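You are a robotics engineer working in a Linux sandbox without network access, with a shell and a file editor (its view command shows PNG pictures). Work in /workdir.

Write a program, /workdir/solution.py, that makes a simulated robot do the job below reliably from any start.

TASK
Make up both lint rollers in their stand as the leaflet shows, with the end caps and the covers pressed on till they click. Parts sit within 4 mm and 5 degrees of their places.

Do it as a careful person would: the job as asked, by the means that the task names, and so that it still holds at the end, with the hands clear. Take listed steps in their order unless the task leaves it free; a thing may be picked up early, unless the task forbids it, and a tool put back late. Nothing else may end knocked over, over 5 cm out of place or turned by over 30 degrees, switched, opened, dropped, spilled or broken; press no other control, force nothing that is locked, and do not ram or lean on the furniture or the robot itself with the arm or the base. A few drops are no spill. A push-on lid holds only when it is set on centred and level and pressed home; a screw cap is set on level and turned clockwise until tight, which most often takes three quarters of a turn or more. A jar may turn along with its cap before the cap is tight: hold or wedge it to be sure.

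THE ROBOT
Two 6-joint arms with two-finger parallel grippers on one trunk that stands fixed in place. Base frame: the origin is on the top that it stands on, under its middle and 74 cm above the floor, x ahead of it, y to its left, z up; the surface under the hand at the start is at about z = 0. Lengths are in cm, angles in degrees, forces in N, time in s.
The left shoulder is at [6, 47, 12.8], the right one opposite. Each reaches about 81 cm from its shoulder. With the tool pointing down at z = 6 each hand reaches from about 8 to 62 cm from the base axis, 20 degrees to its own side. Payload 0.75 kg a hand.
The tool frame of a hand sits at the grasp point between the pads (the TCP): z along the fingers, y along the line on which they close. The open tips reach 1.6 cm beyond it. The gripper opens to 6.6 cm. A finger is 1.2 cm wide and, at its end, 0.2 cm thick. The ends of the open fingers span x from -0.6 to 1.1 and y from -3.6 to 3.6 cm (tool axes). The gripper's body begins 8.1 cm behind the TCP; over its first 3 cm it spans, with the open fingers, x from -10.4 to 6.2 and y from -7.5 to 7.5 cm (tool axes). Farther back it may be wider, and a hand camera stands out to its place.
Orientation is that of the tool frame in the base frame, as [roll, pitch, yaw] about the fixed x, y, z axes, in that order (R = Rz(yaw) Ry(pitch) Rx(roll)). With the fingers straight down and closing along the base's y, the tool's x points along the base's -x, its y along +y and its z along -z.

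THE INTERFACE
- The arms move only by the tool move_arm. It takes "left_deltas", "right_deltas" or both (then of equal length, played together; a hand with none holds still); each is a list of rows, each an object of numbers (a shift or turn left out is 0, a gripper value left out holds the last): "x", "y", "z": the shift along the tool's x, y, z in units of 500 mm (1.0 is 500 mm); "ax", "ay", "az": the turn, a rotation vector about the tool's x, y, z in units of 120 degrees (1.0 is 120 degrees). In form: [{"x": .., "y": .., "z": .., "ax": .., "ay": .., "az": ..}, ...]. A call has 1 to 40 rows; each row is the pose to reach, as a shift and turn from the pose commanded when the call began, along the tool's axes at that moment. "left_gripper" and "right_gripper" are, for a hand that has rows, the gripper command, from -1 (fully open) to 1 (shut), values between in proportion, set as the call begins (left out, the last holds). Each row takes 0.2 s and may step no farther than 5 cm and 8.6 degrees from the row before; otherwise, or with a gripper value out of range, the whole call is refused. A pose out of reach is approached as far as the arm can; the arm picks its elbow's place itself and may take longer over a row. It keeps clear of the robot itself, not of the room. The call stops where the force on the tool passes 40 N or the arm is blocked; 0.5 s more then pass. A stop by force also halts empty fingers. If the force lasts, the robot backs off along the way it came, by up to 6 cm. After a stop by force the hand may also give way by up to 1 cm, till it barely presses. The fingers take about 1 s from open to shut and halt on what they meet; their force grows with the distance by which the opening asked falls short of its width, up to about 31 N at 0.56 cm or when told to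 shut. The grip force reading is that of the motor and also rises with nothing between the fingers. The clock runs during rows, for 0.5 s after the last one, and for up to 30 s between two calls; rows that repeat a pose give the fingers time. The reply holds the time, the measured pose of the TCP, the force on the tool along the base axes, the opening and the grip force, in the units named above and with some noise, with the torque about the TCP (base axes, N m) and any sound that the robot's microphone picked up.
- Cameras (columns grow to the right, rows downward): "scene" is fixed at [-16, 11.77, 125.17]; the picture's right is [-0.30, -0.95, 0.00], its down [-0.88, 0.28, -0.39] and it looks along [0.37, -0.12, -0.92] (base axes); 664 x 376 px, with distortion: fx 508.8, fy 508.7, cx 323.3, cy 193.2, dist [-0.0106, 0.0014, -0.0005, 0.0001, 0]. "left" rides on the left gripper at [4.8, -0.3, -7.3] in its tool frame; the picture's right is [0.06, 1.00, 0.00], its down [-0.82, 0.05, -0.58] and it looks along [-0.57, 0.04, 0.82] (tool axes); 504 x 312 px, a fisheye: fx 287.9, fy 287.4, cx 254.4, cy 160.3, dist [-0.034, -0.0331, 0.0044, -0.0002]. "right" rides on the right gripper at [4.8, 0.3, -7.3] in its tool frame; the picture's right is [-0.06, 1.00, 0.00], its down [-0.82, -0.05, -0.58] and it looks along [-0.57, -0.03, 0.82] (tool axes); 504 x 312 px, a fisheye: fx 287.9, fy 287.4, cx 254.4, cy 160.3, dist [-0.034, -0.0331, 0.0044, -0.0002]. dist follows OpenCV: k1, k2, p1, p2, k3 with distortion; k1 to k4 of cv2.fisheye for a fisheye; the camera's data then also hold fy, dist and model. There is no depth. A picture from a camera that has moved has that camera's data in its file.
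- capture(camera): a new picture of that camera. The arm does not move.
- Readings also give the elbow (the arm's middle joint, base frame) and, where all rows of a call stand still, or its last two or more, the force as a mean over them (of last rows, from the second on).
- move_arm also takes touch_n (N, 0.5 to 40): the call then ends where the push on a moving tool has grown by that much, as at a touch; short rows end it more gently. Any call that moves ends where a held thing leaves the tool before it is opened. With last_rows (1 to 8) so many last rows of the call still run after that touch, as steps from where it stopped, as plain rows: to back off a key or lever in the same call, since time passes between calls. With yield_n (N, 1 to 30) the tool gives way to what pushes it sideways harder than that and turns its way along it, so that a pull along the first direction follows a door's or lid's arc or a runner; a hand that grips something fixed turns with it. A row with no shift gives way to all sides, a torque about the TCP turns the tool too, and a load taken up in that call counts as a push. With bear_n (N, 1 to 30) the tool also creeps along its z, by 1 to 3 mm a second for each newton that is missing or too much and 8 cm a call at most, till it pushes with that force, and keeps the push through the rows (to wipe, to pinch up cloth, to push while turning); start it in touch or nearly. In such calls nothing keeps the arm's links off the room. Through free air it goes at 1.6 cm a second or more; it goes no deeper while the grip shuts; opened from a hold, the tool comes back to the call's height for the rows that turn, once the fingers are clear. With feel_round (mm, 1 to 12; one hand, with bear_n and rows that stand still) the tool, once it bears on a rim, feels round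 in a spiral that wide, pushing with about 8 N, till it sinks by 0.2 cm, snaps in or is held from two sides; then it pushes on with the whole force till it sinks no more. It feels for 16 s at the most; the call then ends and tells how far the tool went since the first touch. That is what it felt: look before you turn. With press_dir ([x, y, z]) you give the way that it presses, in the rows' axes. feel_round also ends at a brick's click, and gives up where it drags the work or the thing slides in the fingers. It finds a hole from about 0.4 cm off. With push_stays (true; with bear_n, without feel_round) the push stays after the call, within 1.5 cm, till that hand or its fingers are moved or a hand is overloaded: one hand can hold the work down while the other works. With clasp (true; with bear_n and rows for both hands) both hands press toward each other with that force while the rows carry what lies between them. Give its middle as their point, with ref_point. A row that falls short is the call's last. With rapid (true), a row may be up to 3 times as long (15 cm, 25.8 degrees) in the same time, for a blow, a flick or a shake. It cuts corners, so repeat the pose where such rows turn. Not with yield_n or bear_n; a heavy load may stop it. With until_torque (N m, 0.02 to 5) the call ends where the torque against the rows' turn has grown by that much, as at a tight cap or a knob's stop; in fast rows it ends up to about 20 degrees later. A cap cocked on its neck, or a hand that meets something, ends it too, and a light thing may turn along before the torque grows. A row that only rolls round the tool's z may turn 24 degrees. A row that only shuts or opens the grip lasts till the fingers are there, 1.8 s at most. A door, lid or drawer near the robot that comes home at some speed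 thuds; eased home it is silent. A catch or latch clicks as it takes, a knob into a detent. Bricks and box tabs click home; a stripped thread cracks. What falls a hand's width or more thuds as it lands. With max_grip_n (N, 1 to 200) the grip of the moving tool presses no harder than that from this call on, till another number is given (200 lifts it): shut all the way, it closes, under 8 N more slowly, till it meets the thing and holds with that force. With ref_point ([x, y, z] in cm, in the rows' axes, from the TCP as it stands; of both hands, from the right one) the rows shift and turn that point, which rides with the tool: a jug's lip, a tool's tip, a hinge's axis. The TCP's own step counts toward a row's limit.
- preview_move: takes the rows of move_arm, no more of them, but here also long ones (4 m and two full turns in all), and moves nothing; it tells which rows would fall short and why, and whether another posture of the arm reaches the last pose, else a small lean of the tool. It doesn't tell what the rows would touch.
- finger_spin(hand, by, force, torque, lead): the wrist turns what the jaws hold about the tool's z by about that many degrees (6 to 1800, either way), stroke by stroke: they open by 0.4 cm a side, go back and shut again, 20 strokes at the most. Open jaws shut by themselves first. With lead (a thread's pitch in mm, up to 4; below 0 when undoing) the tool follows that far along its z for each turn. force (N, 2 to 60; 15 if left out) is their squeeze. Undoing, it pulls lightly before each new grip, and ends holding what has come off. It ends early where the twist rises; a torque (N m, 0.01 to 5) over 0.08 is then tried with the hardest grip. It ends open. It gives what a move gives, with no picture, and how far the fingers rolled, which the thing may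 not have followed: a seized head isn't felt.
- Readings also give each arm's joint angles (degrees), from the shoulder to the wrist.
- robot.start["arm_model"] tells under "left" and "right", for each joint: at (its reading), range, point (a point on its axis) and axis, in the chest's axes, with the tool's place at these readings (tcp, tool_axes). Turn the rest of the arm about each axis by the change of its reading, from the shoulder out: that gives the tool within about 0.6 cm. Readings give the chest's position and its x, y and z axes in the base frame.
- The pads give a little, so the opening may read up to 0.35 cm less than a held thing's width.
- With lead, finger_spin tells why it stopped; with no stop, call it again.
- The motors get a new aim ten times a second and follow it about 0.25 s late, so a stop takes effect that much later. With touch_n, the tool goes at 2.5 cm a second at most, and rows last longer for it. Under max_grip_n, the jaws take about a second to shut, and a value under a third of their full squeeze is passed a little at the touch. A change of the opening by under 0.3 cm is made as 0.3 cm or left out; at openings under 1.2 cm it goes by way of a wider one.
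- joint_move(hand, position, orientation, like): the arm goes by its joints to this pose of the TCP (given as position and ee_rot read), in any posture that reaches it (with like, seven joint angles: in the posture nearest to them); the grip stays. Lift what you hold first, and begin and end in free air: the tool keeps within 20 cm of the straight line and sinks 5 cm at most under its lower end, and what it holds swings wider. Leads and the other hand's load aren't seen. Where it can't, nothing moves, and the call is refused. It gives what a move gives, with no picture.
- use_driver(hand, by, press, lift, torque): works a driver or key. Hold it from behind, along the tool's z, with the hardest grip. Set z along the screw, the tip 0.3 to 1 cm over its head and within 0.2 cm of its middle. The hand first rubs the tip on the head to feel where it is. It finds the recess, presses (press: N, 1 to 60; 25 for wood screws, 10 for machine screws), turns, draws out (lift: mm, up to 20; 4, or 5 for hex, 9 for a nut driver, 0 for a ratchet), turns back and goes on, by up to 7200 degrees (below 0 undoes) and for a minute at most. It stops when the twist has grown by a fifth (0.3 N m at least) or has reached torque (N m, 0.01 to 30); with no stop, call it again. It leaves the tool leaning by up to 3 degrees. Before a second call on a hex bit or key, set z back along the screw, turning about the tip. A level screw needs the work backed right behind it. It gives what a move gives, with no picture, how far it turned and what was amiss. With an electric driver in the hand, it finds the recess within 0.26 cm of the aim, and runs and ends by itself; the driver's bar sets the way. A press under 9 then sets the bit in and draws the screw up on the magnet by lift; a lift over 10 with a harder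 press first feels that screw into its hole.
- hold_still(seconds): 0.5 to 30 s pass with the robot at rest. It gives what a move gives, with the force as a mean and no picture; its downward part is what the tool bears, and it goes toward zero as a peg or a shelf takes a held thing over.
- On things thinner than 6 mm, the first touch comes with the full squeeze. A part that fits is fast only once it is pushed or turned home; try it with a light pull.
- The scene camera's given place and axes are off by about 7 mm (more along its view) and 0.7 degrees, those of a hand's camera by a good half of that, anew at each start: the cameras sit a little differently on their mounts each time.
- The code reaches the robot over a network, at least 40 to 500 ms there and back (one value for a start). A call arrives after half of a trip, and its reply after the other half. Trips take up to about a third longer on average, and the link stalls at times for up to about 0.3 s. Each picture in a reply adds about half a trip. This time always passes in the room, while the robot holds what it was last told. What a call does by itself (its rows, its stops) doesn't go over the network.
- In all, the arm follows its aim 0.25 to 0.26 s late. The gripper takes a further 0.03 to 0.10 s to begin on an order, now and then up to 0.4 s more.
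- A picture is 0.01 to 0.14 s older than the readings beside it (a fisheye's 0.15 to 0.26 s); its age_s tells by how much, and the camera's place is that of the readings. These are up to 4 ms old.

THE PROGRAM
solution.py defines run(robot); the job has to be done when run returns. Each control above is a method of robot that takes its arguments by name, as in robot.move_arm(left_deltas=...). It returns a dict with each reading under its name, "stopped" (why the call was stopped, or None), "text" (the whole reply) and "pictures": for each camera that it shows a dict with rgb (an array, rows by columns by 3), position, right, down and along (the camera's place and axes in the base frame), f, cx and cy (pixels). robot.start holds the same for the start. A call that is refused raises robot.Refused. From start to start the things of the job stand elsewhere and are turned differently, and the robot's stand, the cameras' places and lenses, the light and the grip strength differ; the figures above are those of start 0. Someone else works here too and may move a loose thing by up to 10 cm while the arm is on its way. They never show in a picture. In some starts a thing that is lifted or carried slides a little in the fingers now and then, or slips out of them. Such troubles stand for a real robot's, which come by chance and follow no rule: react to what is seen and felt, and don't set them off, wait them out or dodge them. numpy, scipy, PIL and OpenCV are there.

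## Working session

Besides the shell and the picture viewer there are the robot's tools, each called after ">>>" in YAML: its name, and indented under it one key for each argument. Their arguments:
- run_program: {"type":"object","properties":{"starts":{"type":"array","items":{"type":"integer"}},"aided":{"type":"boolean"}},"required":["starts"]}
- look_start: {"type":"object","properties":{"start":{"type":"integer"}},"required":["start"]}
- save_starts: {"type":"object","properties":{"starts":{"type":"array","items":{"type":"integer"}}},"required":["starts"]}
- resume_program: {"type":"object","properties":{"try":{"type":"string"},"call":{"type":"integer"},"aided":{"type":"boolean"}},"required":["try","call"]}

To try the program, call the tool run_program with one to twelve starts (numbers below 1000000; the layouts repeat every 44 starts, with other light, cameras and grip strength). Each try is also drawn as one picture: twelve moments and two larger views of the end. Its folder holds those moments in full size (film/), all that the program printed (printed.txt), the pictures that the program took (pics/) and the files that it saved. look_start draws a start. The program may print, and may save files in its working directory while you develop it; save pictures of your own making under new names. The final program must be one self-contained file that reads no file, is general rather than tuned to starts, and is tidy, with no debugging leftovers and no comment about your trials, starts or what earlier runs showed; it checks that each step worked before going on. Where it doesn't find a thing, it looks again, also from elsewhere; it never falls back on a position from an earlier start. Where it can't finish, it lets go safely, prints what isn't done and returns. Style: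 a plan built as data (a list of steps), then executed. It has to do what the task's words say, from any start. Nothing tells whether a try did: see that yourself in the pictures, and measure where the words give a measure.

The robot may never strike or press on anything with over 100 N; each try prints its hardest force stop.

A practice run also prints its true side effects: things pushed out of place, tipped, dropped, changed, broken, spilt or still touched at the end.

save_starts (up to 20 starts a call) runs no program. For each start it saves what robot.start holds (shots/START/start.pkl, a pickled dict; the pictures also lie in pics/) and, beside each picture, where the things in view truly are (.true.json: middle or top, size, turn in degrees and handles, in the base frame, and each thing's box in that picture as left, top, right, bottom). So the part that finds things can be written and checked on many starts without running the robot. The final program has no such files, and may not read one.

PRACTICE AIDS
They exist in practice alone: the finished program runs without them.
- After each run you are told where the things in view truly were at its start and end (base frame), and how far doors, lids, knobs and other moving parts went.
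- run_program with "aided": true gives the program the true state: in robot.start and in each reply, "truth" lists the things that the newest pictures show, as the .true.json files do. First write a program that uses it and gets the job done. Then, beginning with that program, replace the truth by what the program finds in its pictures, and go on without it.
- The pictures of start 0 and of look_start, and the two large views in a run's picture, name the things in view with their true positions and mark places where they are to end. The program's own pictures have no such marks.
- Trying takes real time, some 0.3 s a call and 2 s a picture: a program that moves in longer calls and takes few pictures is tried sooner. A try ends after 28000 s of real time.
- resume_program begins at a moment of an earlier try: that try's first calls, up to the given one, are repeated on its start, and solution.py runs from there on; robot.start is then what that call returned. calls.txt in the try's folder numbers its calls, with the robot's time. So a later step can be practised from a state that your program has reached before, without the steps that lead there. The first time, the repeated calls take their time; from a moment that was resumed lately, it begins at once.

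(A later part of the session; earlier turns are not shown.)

View /workdir/runs/039_start206/film.png

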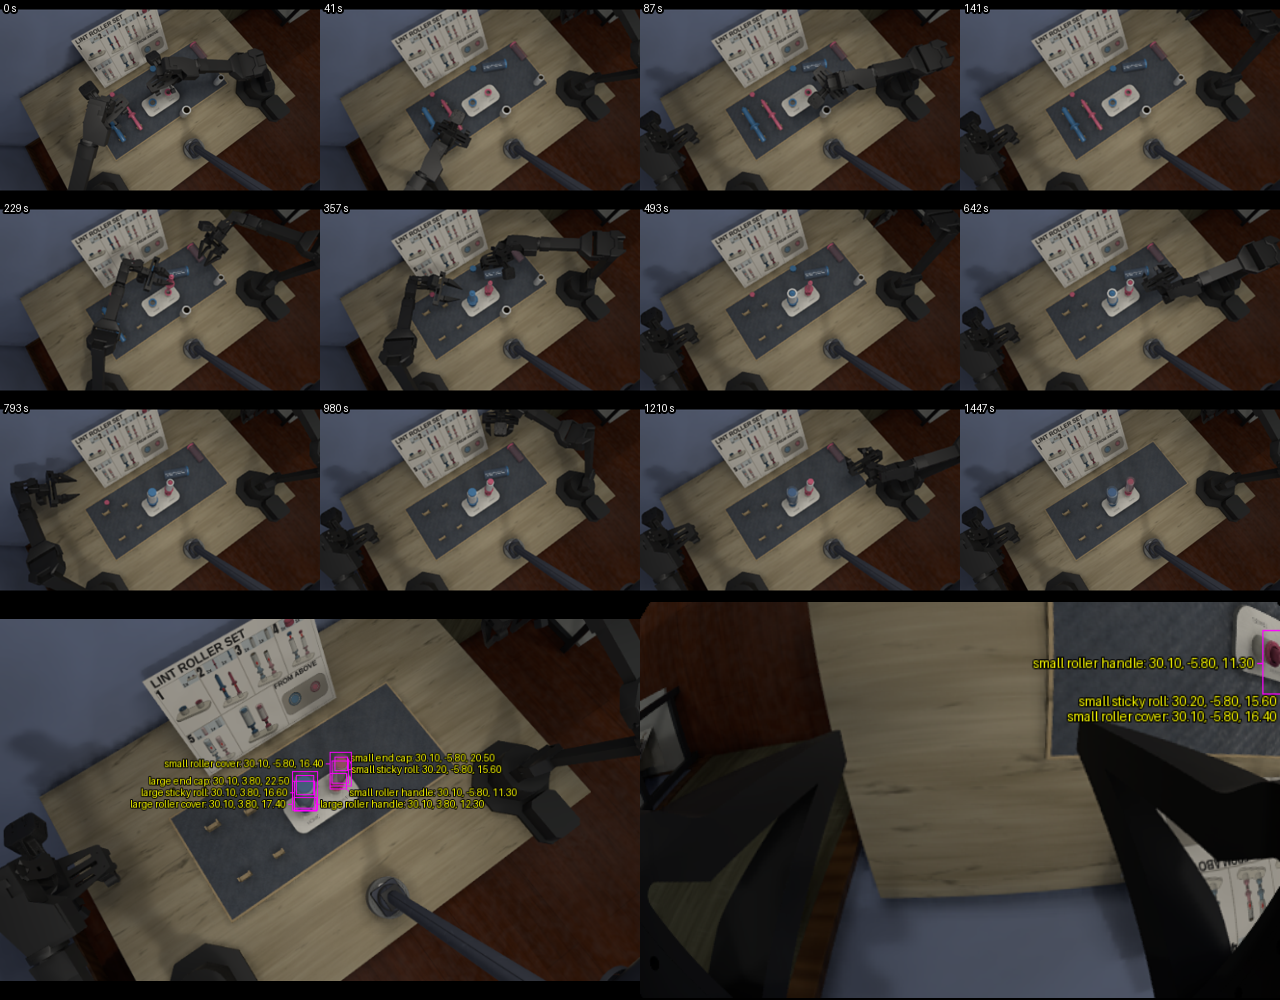

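View /workdir/runs/039_start203/film.png

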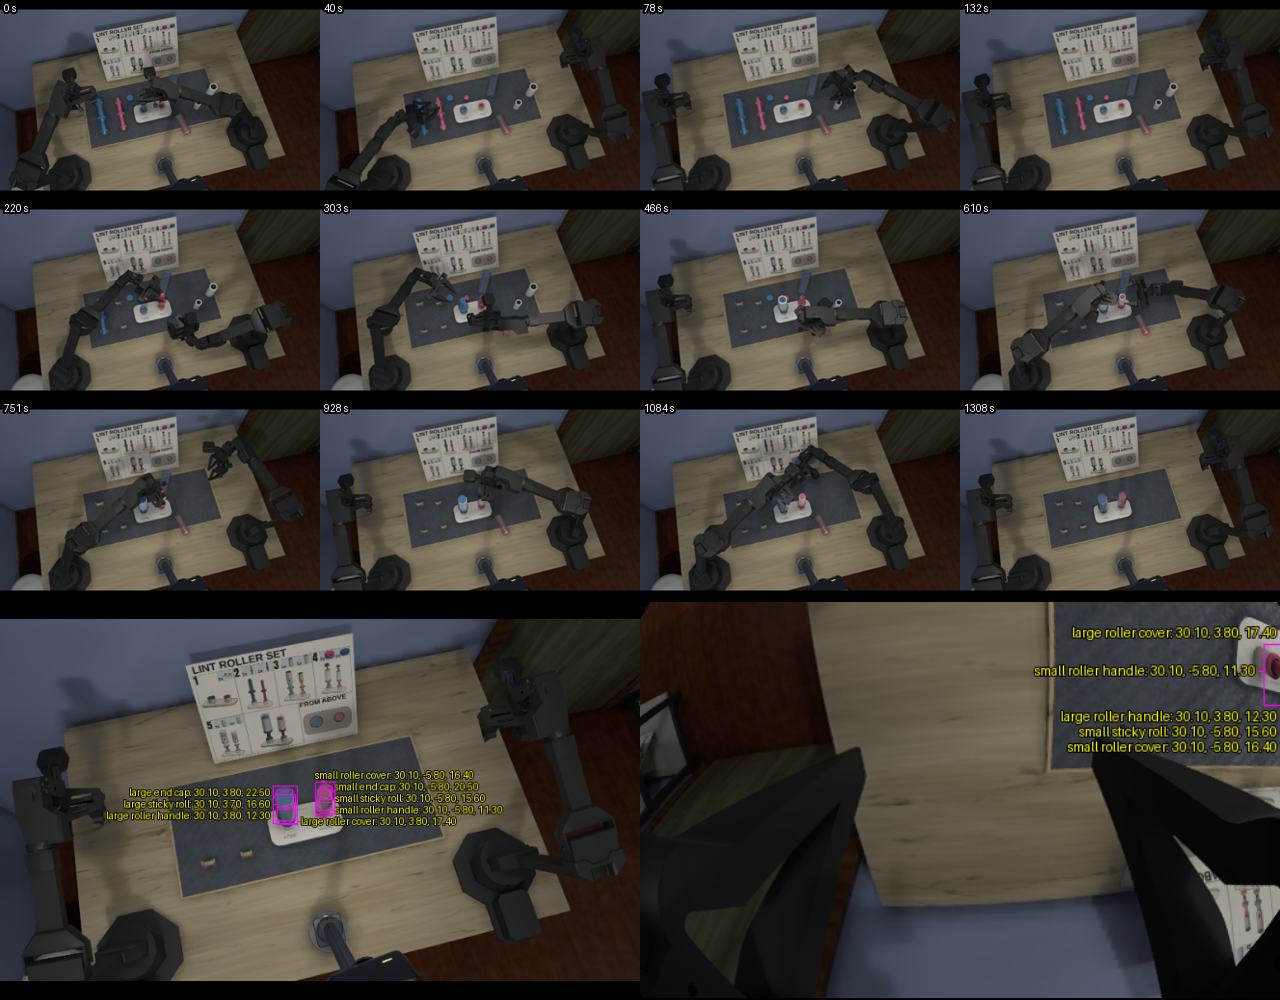

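View /workdir/my/ends039.png

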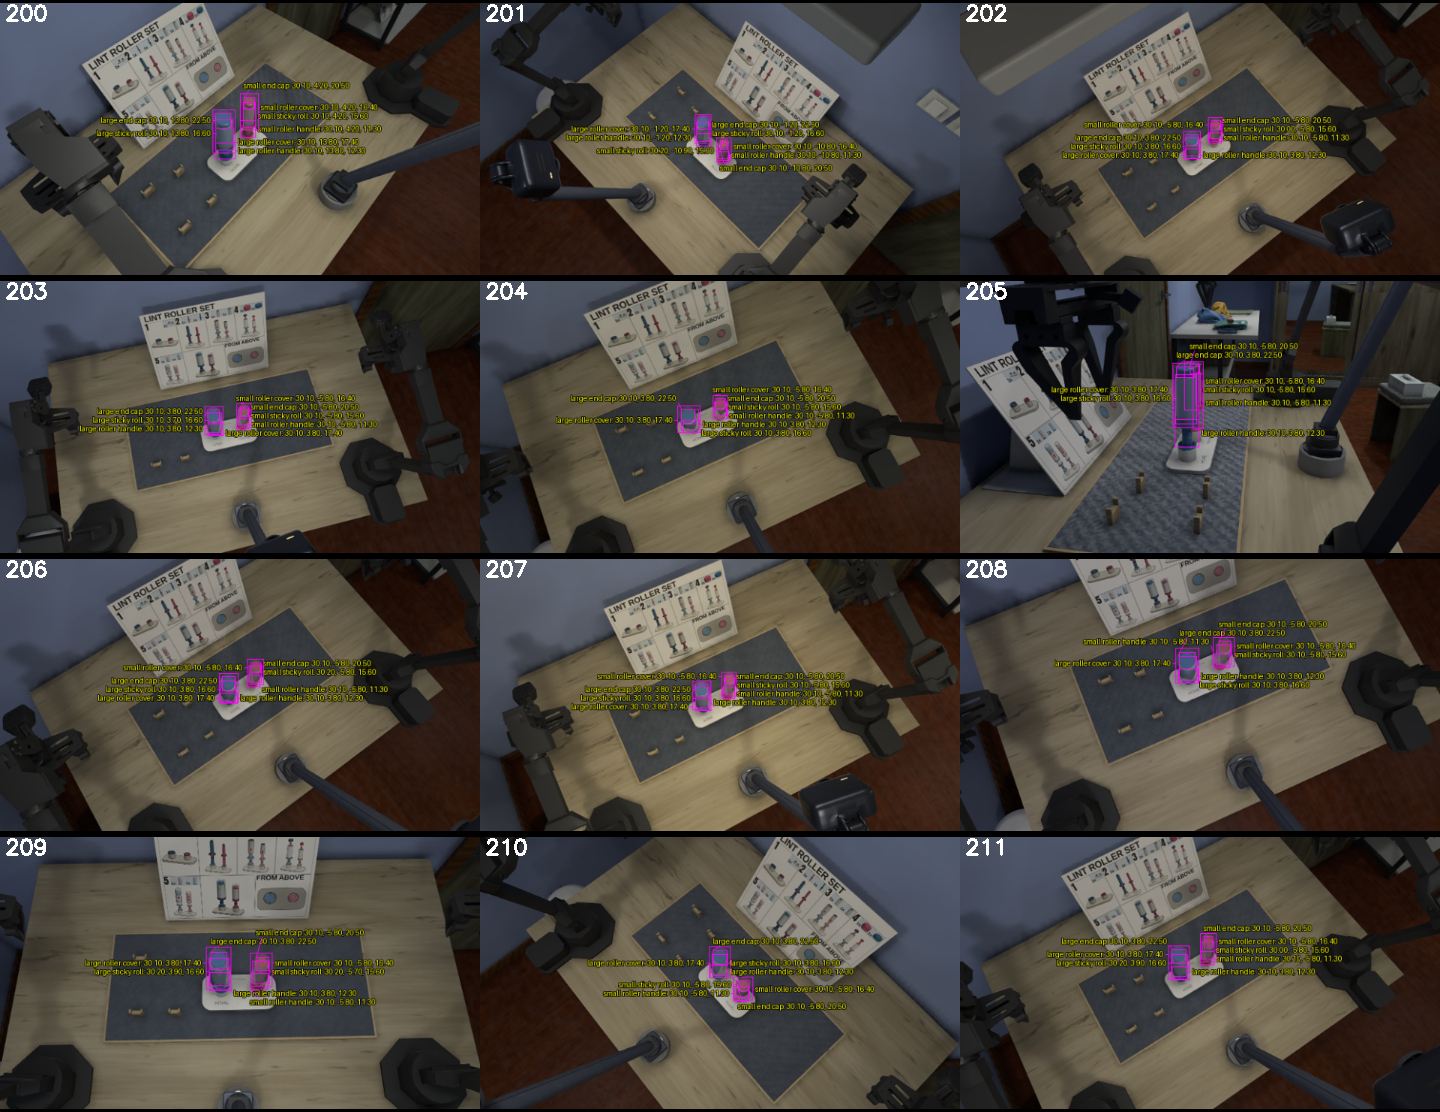

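>>> run_program:
  starts: [212,213,214,215,216,217,218,219,220,221,222,223]

```text
start 212: the program ran to its end; ended at 1127 s after 899 calls; force stops 0; side effects: none; picture: runs/040_start212/film.png
truly, at the start (base frame, cm): large roller handle middle [32.3, 26.0, 4.2], turned -90.0 degrees; large sticky roll middle [30.6, -30.7, 5.8], turned -110.0 degrees; small roller handle middle [31.3, 15.9, 4.2], turned -90.0 degrees; small sticky roll middle [23.8, -31.9, 4.8], turned -138.0 degrees; large end cap middle [46.0, 7.0, 1.6], turned -100.0 degrees; large roller cover middle [43.6, -3.3, 3.4], turned 4.0 degrees; small end cap middle [48.2, -15.9, 1.6], turned -158.0 degrees; small roller cover middle [46.5, -26.0, 2.9], turned 156.0 degrees; lint roller stand middle [29.5, -1.0, 3.3], turned -90.0 degrees; lint roller board middle [32.5, -1.0, 2.2], turned -90.0 degrees; lint roller leaflet middle [62.0, -1.0, 13.3], turned -90.0 degrees
truly, at the end (base frame, cm): large roller handle middle [30.1, 3.8, 12.3], turned 138.0 degrees; large sticky roll middle [30.1, 3.9, 16.6], turned 145.0 degrees; small roller handle middle [30.1, -5.8, 11.3], turned 143.0 degrees; small sticky roll middle [30.1, -5.9, 15.6], turned -138.0 degrees; large end cap middle [30.1, 3.8, 22.5], turned -51.0 degrees; large roller cover middle [30.1, 3.8, 17.4], turned 179.0 degrees; small end cap middle [30.1, -5.8, 20.5], turned -115.0 degrees; small roller cover middle [30.1, -5.8, 16.4], turned -176.0 degrees
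Could not set the large cap in its place: the large cap did not go on.
Both lint rollers are made up.

start 213: the program ran to its end; ended at 1174 s after 904 calls; force stops 0; side effects: none; picture: runs/040_start213/film.png
truly, at the start (base frame, cm): large roller handle middle [32.3, 25.9, 4.2], turned -90.0 degrees; large sticky roll middle [32.4, -27.8, 5.8], turned 5.0 degrees; small roller handle middle [31.3, 15.9, 4.2], turned -90.0 degrees; small sticky roll middle [21.6, -28.1, 4.8], turned -166.0 degrees; large end cap middle [45.3, 11.5, 1.6], turned -115.0 degrees; large roller cover middle [44.3, -2.3, 3.4], turned -135.0 degrees; small end cap middle [46.1, -20.7, 1.6], turned -40.0 degrees; small roller cover middle [30.2, -36.9, 2.9], turned -96.0 degrees; lint roller stand middle [29.5, -1.0, 3.3], turned -90.0 degrees; lint roller board middle [32.5, -1.0, 2.2], turned -90.0 degrees; lint roller leaflet middle [62.0, -1.0, 13.3], turned -90.0 degrees
truly, at the end (base frame, cm): large roller handle middle [30.1, 3.8, 12.3], turned 138.0 degrees; large sticky roll middle [30.1, 3.8, 16.6], turned -50.0 degrees; small roller handle middle [30.1, -5.8, 11.3], turned 144.0 degrees; small sticky roll middle [30.1, -5.9, 15.6], turned -121.0 degrees; large end cap middle [30.1, 3.8, 22.5], turned -124.0 degrees; large roller cover middle [30.1, 3.8, 17.4], turned -13.0 degrees; small end cap middle [30.1, -5.8, 20.5], turned -42.0 degrees; small roller cover middle [30.1, -5.8, 16.4], turned -98.0 degrees
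Both lint rollers are made up.

start 214: the program ran to its end; ended at 1100 s after 839 calls; force stops 0; side effects: none; picture: runs/040_start214/film.png
truly, at the start (base frame, cm): large roller handle middle [32.3, 25.9, 4.2], turned -90.0 degrees; large sticky roll middle [22.8, -15.2, 5.8], turned 87.0 degrees; small roller handle middle [31.3, 15.9, 4.2], turned -90.0 degrees; small sticky roll middle [21.1, -33.2, 4.8], turned 108.0 degrees; large end cap middle [45.3, 16.4, 1.6], turned -98.0 degrees; large roller cover middle [38.6, -7.9, 3.4], turned 90.0 degrees; small end cap middle [39.9, 3.9, 1.6], turned 55.0 degrees; small roller cover middle [25.5, -24.1, 2.9], turned -173.0 degrees; lint roller stand middle [29.5, -1.0, 3.3], turned -90.0 degrees; lint roller board middle [32.5, -1.0, 2.2], turned -90.0 degrees; lint roller leaflet middle [62.0, -1.0, 13.3], turned -90.0 degrees
truly, at the end (base frame, cm): large roller handle middle [30.1, 3.8, 12.3], turned 138.0 degrees; large sticky roll middle [30.1, 3.7, 16.6], turned 111.0 degrees; small roller handle middle [30.1, -5.8, 11.3], turned -127.0 degrees; small sticky roll middle [30.1, -5.7, 15.6], turned 107.0 degrees; large end cap middle [30.1, 3.8, 22.5], turned -83.0 degrees; large roller cover middle [30.1, 3.8, 17.4], turned -82.0 degrees; small end cap middle [30.1, -5.8, 20.5], turned 170.0 degrees; small roller cover middle [30.1, -5.8, 16.4], turned -11.0 degrees
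Both lint rollers are made up.

start 215: the program ran to its end; ended at 1222 s after 905 calls; force stops 0; side effects: none; picture: runs/040_start215/film.png
truly, at the start (base frame, cm): large roller handle middle [32.3, 25.9, 4.2], turned -90.0 degrees; large sticky roll middle [38.7, -35.9, 5.8], turned 67.0 degrees; small roller handle middle [31.3, 15.9, 4.2], turned -90.0 degrees; small sticky roll middle [11.4, -28.4, 1.5], turned 89.0 degrees; large end cap middle [39.3, -10.9, 1.6], turned 103.0 degrees; large roller cover middle [41.7, -17.3, 3.4], turned 138.0 degrees; small end cap middle [39.9, -3.0, 1.6], turned -70.0 degrees; small roller cover middle [31.6, -30.7, 2.9], turned 88.0 degrees; lint roller stand middle [29.5, -1.0, 3.3], turned -90.0 degrees; lint roller board middle [32.5, -1.0, 2.2], turned -90.0 degrees; lint roller leaflet middle [62.0, -1.0, 13.3], turned -90.0 degrees
truly, at the end (base frame, cm): large roller handle middle [30.1, 3.8, 12.3], turned 141.0 degrees; large sticky roll middle [30.2, 3.8, 16.6], turned 21.0 degrees; small roller handle middle [30.1, -5.8, 11.3], turned 139.0 degrees; small sticky roll middle [30.1, -5.7, 15.6], turned -180.0 degrees; large end cap middle [30.1, 3.8, 22.5], turned -165.0 degrees; large roller cover middle [30.1, 3.8, 17.4], turned 46.0 degrees; small end cap middle [30.1, -5.8, 20.5], turned 169.0 degrees; small roller cover middle [30.1, -5.8, 16.4], turned -130.0 degrees
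Both lint rollers are made up.

start 216: the program ran to its end; ended at 1179 s after 947 calls; force stops 0; side effects: none; picture: runs/040_start216/film.png
truly, at the start (base frame, cm): large roller handle middle [32.3, 25.9, 4.2], turned -90.0 degrees; large sticky roll middle [18.2, -7.0, 5.8], turned -103.0 degrees; small roller handle middle [31.3, 15.9, 4.2], turned -90.0 degrees; small sticky roll middle [17.0, -24.9, 4.8], turned -57.0 degrees; large end cap middle [31.8, -16.1, 1.6], turned 89.0 degrees; large roller cover middle [42.8, -15.3, 3.4], turned -16.0 degrees; small end cap middle [49.4, -11.4, 1.3], turned -17.0 degrees; small roller cover middle [44.5, -24.4, 2.9], turned 61.0 degrees; lint roller stand middle [29.5, -1.0, 3.3], turned -90.0 degrees; lint roller board middle [32.5, -1.0, 2.2], turned -90.0 degrees; lint roller leaflet middle [62.0, -1.0, 13.3], turned -90.0 degrees
truly, at the end (base frame, cm): large roller handle middle [30.1, 3.8, 12.3], turned 139.0 degrees; large sticky roll middle [30.1, 3.8, 16.6], turned -57.0 degrees; small roller handle middle [30.1, -5.8, 11.3], turned 132.0 degrees; small sticky roll middle [30.0, -5.8, 15.6], turned -58.0 degrees; large end cap middle [30.1, 3.8, 22.5], turned 99.0 degrees; large roller cover middle [30.1, 3.8, 17.4], turned -117.0 degrees; small end cap middle [30.1, -5.8, 20.5], turned -25.0 degrees; small roller cover middle [30.1, -5.8, 16.4], turned -176.0 degrees
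Could not set the small cap in its place: there was no room to grip the small cap.
Both lint rollers are made up.

start 217: the program ran to its end; ended at 1343 s after 924 calls; force stops 0; side effects: none; picture: runs/040_start217/film.png
truly, at the start (base frame, cm): large roller handle middle [32.3, 26.0, 4.2], turned -90.0 degrees; large sticky roll middle [33.0, -27.0, 5.8], turned 29.0 degrees; small roller handle middle [31.3, 15.9, 4.2], turned -90.0 degrees; small sticky roll middle [23.3, -28.8, 4.8], turned 85.0 degrees; large end cap middle [45.4, 17.7, 1.6], turned 162.0 degrees; large roller cover middle [40.9, -5.8, 3.4], turned -152.0 degrees; small end cap middle [48.4, -1.5, 1.6], turned -17.0 degrees; small roller cover middle [47.7, -25.3, 2.9], turned 169.0 degrees; lint roller stand middle [29.5, -1.0, 3.3], turned -90.0 degrees; lint roller board middle [32.5, -1.0, 2.2], turned -90.0 degrees; lint roller leaflet middle [62.0, -1.0, 13.3], turned -90.0 degrees
truly, at the end (base frame, cm): large roller handle middle [30.1, 3.8, 12.3], turned 136.0 degrees; large sticky roll middle [30.1, 3.7, 16.6], turned -41.0 degrees; small roller handle middle [30.1, -5.8, 11.3], turned -127.0 degrees; small sticky roll middle [30.1, -5.8, 15.6], turned 82.0 degrees; large end cap middle [30.1, 3.8, 22.5], turned 132.0 degrees; large roller cover middle [30.1, 3.8, 17.4], turned 171.0 degrees; small end cap middle [30.1, -5.8, 20.5], turned 28.0 degrees; small roller cover middle [30.1, -5.8, 16.4], turned -176.0 degrees
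Could not set the large cover in its place: the large cover has left the fingers.
Both lint rollers are made up.

start 218: the program ran to its end; ended at 1079 s after 827 calls; force stops 0; side effects: none; picture: runs/040_start218/film.png
truly, at the start (base frame, cm): large roller handle middle [32.3, 21.0, 4.2], turned -90.0 degrees; large sticky roll middle [18.9, -20.4, 5.8], turned -144.0 degrees; small roller handle middle [31.3, 10.9, 4.2], turned -90.0 degrees; small sticky roll middle [17.6, -38.3, 4.8], turned 142.0 degrees; large end cap middle [43.4, -20.0, 1.6], turned 176.0 degrees; large roller cover middle [40.3, -8.8, 3.4], turned 62.0 degrees; small end cap middle [46.8, 3.6, 1.6], turned 21.0 degrees; small roller cover middle [45.6, -33.2, 2.9], turned 146.0 degrees; lint roller stand middle [29.5, -6.0, 3.3], turned -90.0 degrees; lint roller board middle [32.5, -6.0, 2.2], turned -90.0 degrees; lint roller leaflet middle [62.0, -4.9, 13.3], turned -89.0 degrees
truly, at the end (base frame, cm): large roller handle middle [30.1, -1.2, 12.3], turned 139.0 degrees; large sticky roll middle [30.1, -1.1, 16.6], turned -114.0 degrees; small roller handle middle [30.1, -10.8, 11.3], turned -131.0 degrees; small sticky roll middle [30.2, -10.7, 15.6], turned -58.0 degrees; large end cap middle [30.1, -1.2, 22.5], turned 45.0 degrees; large roller cover middle [30.1, -1.2, 17.4], turned -148.0 degrees; small end cap middle [30.1, -10.8, 20.5], turned -70.0 degrees; small roller cover middle [30.1, -10.8, 16.4], turned 123.0 degrees
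Both lint rollers are made up.

start 219: the program ran to its end; ended at 1146 s after 874 calls; force stops 0; side effects: none; picture: runs/040_start219/film.png
truly, at the start (base frame, cm): large roller handle middle [32.3, 25.9, 4.2], turned -90.0 degrees; large sticky roll middle [37.2, -35.3, 5.8], turned -119.0 degrees; small roller handle middle [31.3, 15.9, 4.2], turned -90.0 degrees; small sticky roll middle [20.5, -25.4, 4.8], turned 149.0 degrees; large end cap middle [48.0, 10.8, 1.6], turned 127.0 degrees; large roller cover middle [41.7, -4.7, 3.4], turned -47.0 degrees; small end cap middle [49.2, -5.2, 1.3], turned 127.0 degrees; small roller cover middle [23.4, -18.8, 2.9], turned -166.0 degrees; lint roller stand middle [29.5, -1.0, 3.3], turned -90.0 degrees; lint roller board middle [32.5, -1.0, 2.2], turned -90.0 degrees; lint roller leaflet middle [62.0, -1.0, 13.3], turned -90.0 degrees
truly, at the end (base frame, cm): large roller handle middle [30.1, 3.8, 12.3], turned 139.0 degrees; large sticky roll middle [30.1, 3.8, 16.6], turned -39.0 degrees; small roller handle middle [30.1, -5.8, 11.3], turned 143.0 degrees; small sticky roll middle [30.1, -5.8, 15.6], turned -166.0 degrees; large end cap middle [30.1, 3.8, 22.5], turned -11.0 degrees; large roller cover middle [30.1, 3.8, 17.4], turned -174.0 degrees; small end cap middle [30.1, -5.8, 20.5], turned 108.0 degrees; small roller cover middle [30.1, -5.8, 16.4], turned -171.0 degrees
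Could not set the small cover in its place: the small cover is not where it was.
Both lint rollers are made up.

start 220: the program ran to its end; ended at 1370 s after 848 calls; force stops 0; side effects: none; picture: runs/040_start220/film.png
truly, at the start (base frame, cm): large roller handle middle [32.3, 26.0, 4.2], turned -90.0 degrees; large sticky roll middle [41.8, -28.0, 5.8], turned -64.0 degrees; small roller handle middle [31.3, 15.9, 4.2], turned -90.0 degrees; small sticky roll middle [11.7, -26.4, 4.0], turned 137.0 degrees; large end cap middle [47.6, 14.2, 1.6], turned -178.0 degrees; large roller cover middle [46.2, -20.2, 3.4], turned -165.0 degrees; small end cap middle [30.5, -15.1, 1.6], turned 9.0 degrees; small roller cover middle [34.1, -25.6, 2.9], turned 168.0 degrees; lint roller stand middle [29.5, -1.0, 3.3], turned -90.0 degrees; lint roller board middle [32.5, -1.0, 2.2], turned -90.0 degrees; lint roller leaflet middle [62.0, -1.0, 13.3], turned -90.0 degrees
truly, at the end (base frame, cm): large roller handle middle [30.1, 3.8, 12.3], turned 136.0 degrees; large sticky roll middle [30.0, 3.8, 16.6], turned 34.0 degrees; small roller handle middle [30.1, -5.8, 11.3], turned 134.0 degrees; small sticky roll middle [30.1, -5.8, 15.6], turned -8.0 degrees; large end cap middle [30.1, 3.8, 22.5], turned 36.0 degrees; large roller cover middle [30.1, 3.8, 17.4], turned -141.0 degrees; small end cap middle [30.1, -5.8, 20.5], turned -21.0 degrees; small roller cover middle [30.1, -5.8, 16.4], turned -55.0 degrees
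Both lint rollers are made up.

start 221: the program ran to its end; ended at 1099 s after 889 calls; force stops 0; side effects: none; picture: runs/040_start221/film.png
truly, at the start (base frame, cm): large roller handle middle [32.3, 26.0, 4.2], turned -90.0 degrees; large sticky roll middle [39.6, -30.4, 5.8], turned 50.0 degrees; small roller handle middle [31.3, 15.9, 4.2], turned -90.0 degrees; small sticky roll middle [21.0, -24.6, 4.8], turned -80.0 degrees; large end cap middle [47.6, -16.0, 1.6], turned 57.0 degrees; large roller cover middle [42.4, 2.4, 3.4], turned -57.0 degrees; small end cap middle [48.0, -6.2, 1.6], turned 45.0 degrees; small roller cover middle [16.7, -5.1, 2.9], turned -135.0 degrees; lint roller stand middle [29.5, -1.0, 3.3], turned -90.0 degrees; lint roller board middle [32.5, -1.0, 2.2], turned -90.0 degrees; lint roller leaflet middle [62.0, -1.0, 13.3], turned -90.0 degrees
truly, at the end (base frame, cm): large roller handle middle [30.1, 3.8, 12.3], turned 137.0 degrees; large sticky roll middle [30.1, 3.8, 16.6], turned 22.0 degrees; small roller handle middle [30.1, -5.8, 11.3], turned 138.0 degrees; small sticky roll middle [30.1, -5.7, 15.6], turned -40.0 degrees; large end cap middle [30.1, 3.8, 22.5], turned 127.0 degrees; large roller cover middle [30.1, 3.8, 17.4], turned 154.0 degrees; small end cap middle [30.1, -5.7, 20.5], turned 40.0 degrees; small roller cover middle [30.1, -5.8, 16.4], turned 26.0 degrees
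Both lint rollers are made up.

start 222: the program ran to its end; ended at 1104 s after 880 calls; force stops 0; side effects: none; picture: runs/040_start222/film.png
truly, at the start (base frame, cm): large roller handle middle [27.3, 25.9, 4.2], turned -90.0 degrees; large sticky roll middle [15.4, -14.2, 5.8], turned 16.0 degrees; small roller handle middle [26.3, 15.9, 4.2], turned -90.0 degrees; small sticky roll middle [22.4, -30.6, 4.8], turned -158.0 degrees; large end cap middle [34.8, 3.0, 1.6], turned -56.0 degrees; large roller cover middle [34.5, -13.7, 3.4], turned -96.0 degrees; small end cap middle [39.7, -22.9, 1.6], turned -75.0 degrees; small roller cover middle [31.6, -36.0, 2.9], turned 133.0 degrees; lint roller stand middle [24.5, -1.0, 3.3], turned -90.0 degrees; lint roller board middle [27.5, -1.0, 2.2], turned -90.0 degrees; lint roller leaflet middle [57.0, -1.0, 13.3], turned -90.0 degrees
truly, at the end (base frame, cm): large roller handle middle [25.1, 3.8, 12.3], turned 134.0 degrees; large sticky roll middle [25.0, 3.8, 16.6], turned 91.0 degrees; small roller handle middle [25.1, -5.8, 11.3], turned 129.0 degrees; small sticky roll middle [25.2, -5.8, 15.6], turned -88.0 degrees; large end cap middle [25.1, 3.8, 22.5], turned -151.0 degrees; large roller cover middle [25.1, 3.8, 17.4], turned 23.0 degrees; small end cap middle [25.1, -5.8, 20.5], turned 170.0 degrees; small roller cover middle [25.1, -5.8, 16.4], turned -89.0 degrees
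Both lint rollers are made up.

start 223: the program ran to its end; ended at 1081 s after 839 calls; force stops 0; side effects: none; picture: runs/040_start223/film.png
truly, at the start (base frame, cm): large roller handle middle [32.3, 26.0, 4.2], turned -90.0 degrees; large sticky roll middle [19.0, 6.9, 5.8], turned 103.0 degrees; small roller handle middle [31.3, 15.9, 4.2], turned -90.0 degrees; small sticky roll middle [8.4, -29.3, 4.0], turned -29.0 degrees; large end cap middle [38.4, -10.0, 1.6], turned 56.0 degrees; large roller cover middle [45.8, 4.0, 3.4], turned -45.0 degrees; small end cap middle [46.4, 11.4, 1.6], turned 41.0 degrees; small roller cover middle [42.1, -24.8, 2.9], turned 151.0 degrees; lint roller stand middle [29.5, -1.0, 3.3], turned -90.0 degrees; lint roller board middle [32.5, -1.0, 2.2], turned -90.0 degrees; lint roller leaflet middle [62.0, -1.0, 13.3], turned -90.0 degrees
truly, at the end (base frame, cm): large roller handle middle [30.1, 3.8, 12.3], turned 139.0 degrees; large sticky roll middle [30.1, 3.8, 16.6], turned 118.0 degrees; small roller handle middle [30.1, -5.8, 11.3], turned 138.0 degrees; small sticky roll middle [30.1, -5.7, 15.6], turned 0.0 degrees; large end cap middle [30.1, 3.8, 22.5], turned 28.0 degrees; large roller cover middle [30.1, 3.8, 17.4], turned 109.0 degrees; small end cap middle [30.1, -5.7, 20.5], turned 82.0 degrees; small roller cover middle [30.1, -5.7, 16.4], turned -154.0 degrees
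Both lint rollers are made up.
```

```bash
cd /workdir && md5sum solution.py main.py runs/040_start223/solution.py && python3 - <<'EOF'
import cv2,numpy as np
ims=[]
for s in range(212,224):
    im=cv2.imread(f'runs/040_start{s}/film.png')[615:985,0:640]
    im=cv2.resize(im,(480,278)); cv2.putText(im,str(s),(5,20),0,.7,(255,255,255),2); ims.append(im)
cv2.imwrite('my/ends040.png',np.vstack([np.hstack(ims[i:i+3]) for i in range(0,12,3)]))
EOF
```

```text
4cc6b9e26761f543402cd9a00617a9e1  solution.py
4cc6b9e26761f543402cd9a00617a9e1  main.py
4cc6b9e26761f543402cd9a00617a9e1  runs/040_start223/solution.py
```

View /workdir/my/ends040.png

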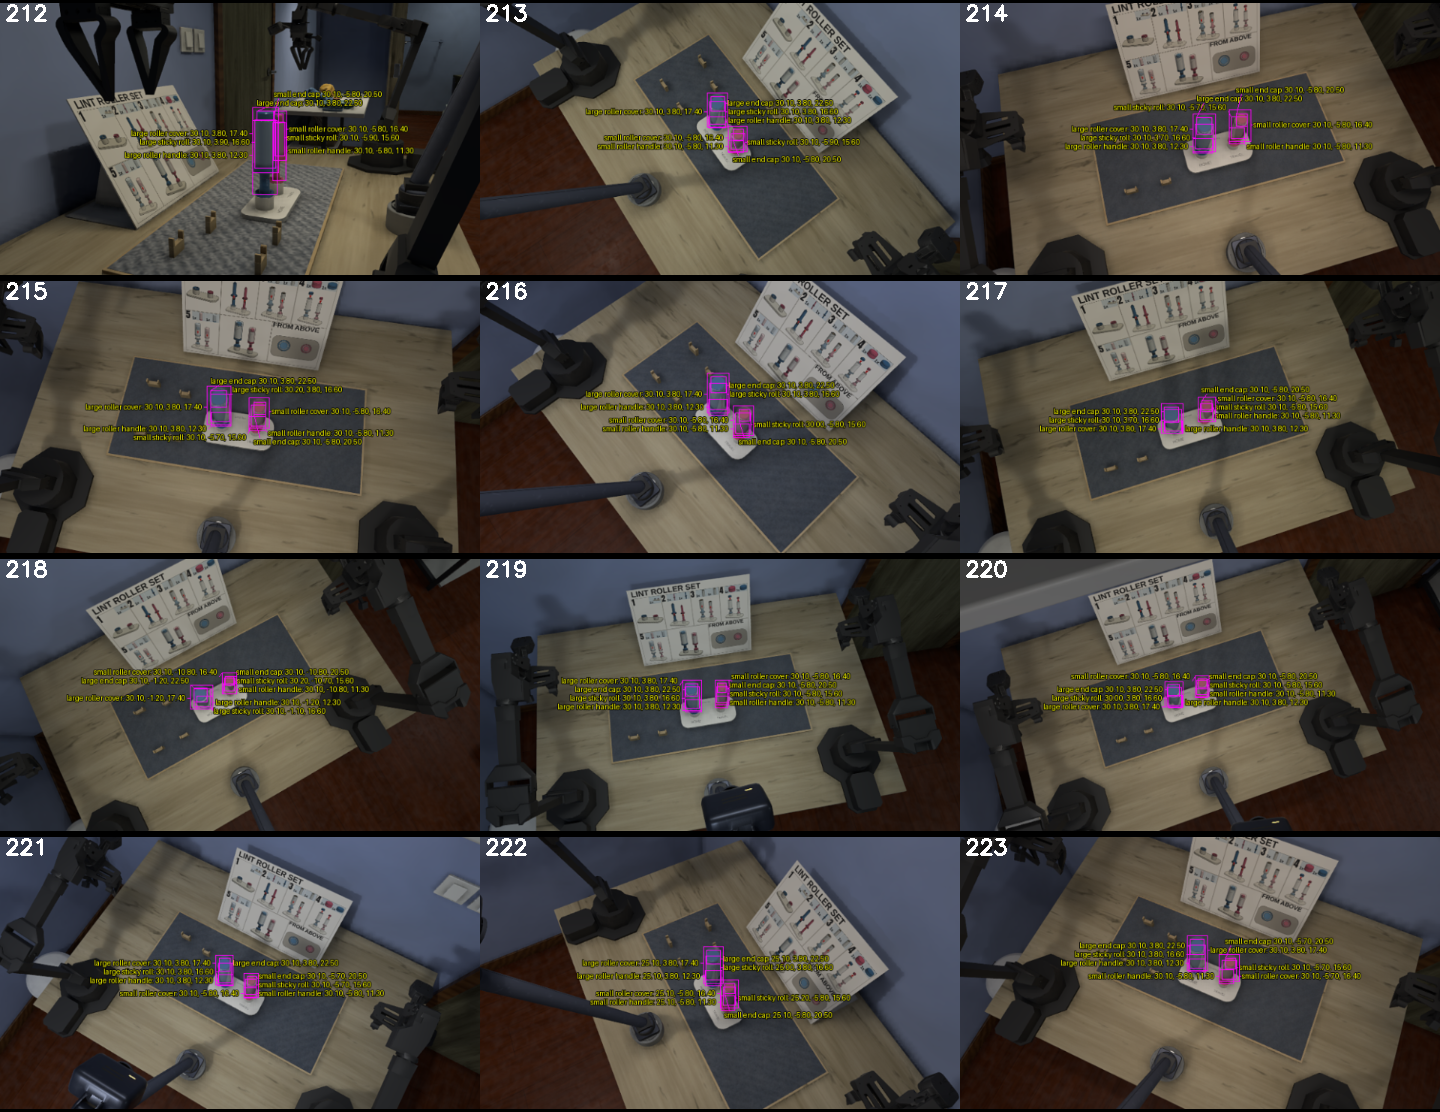

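View /workdir/runs/040_start217/film.png

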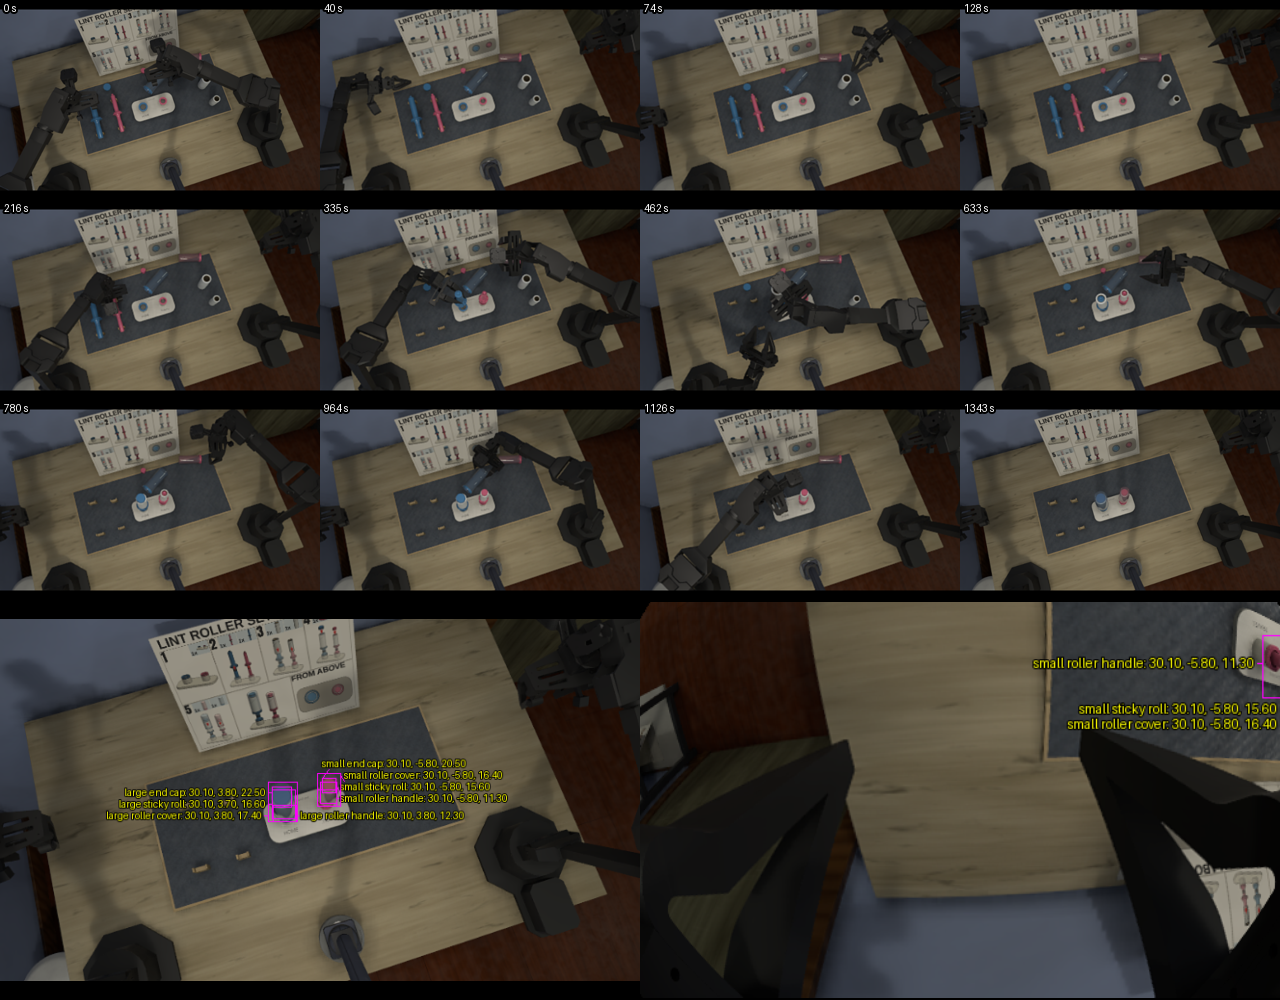

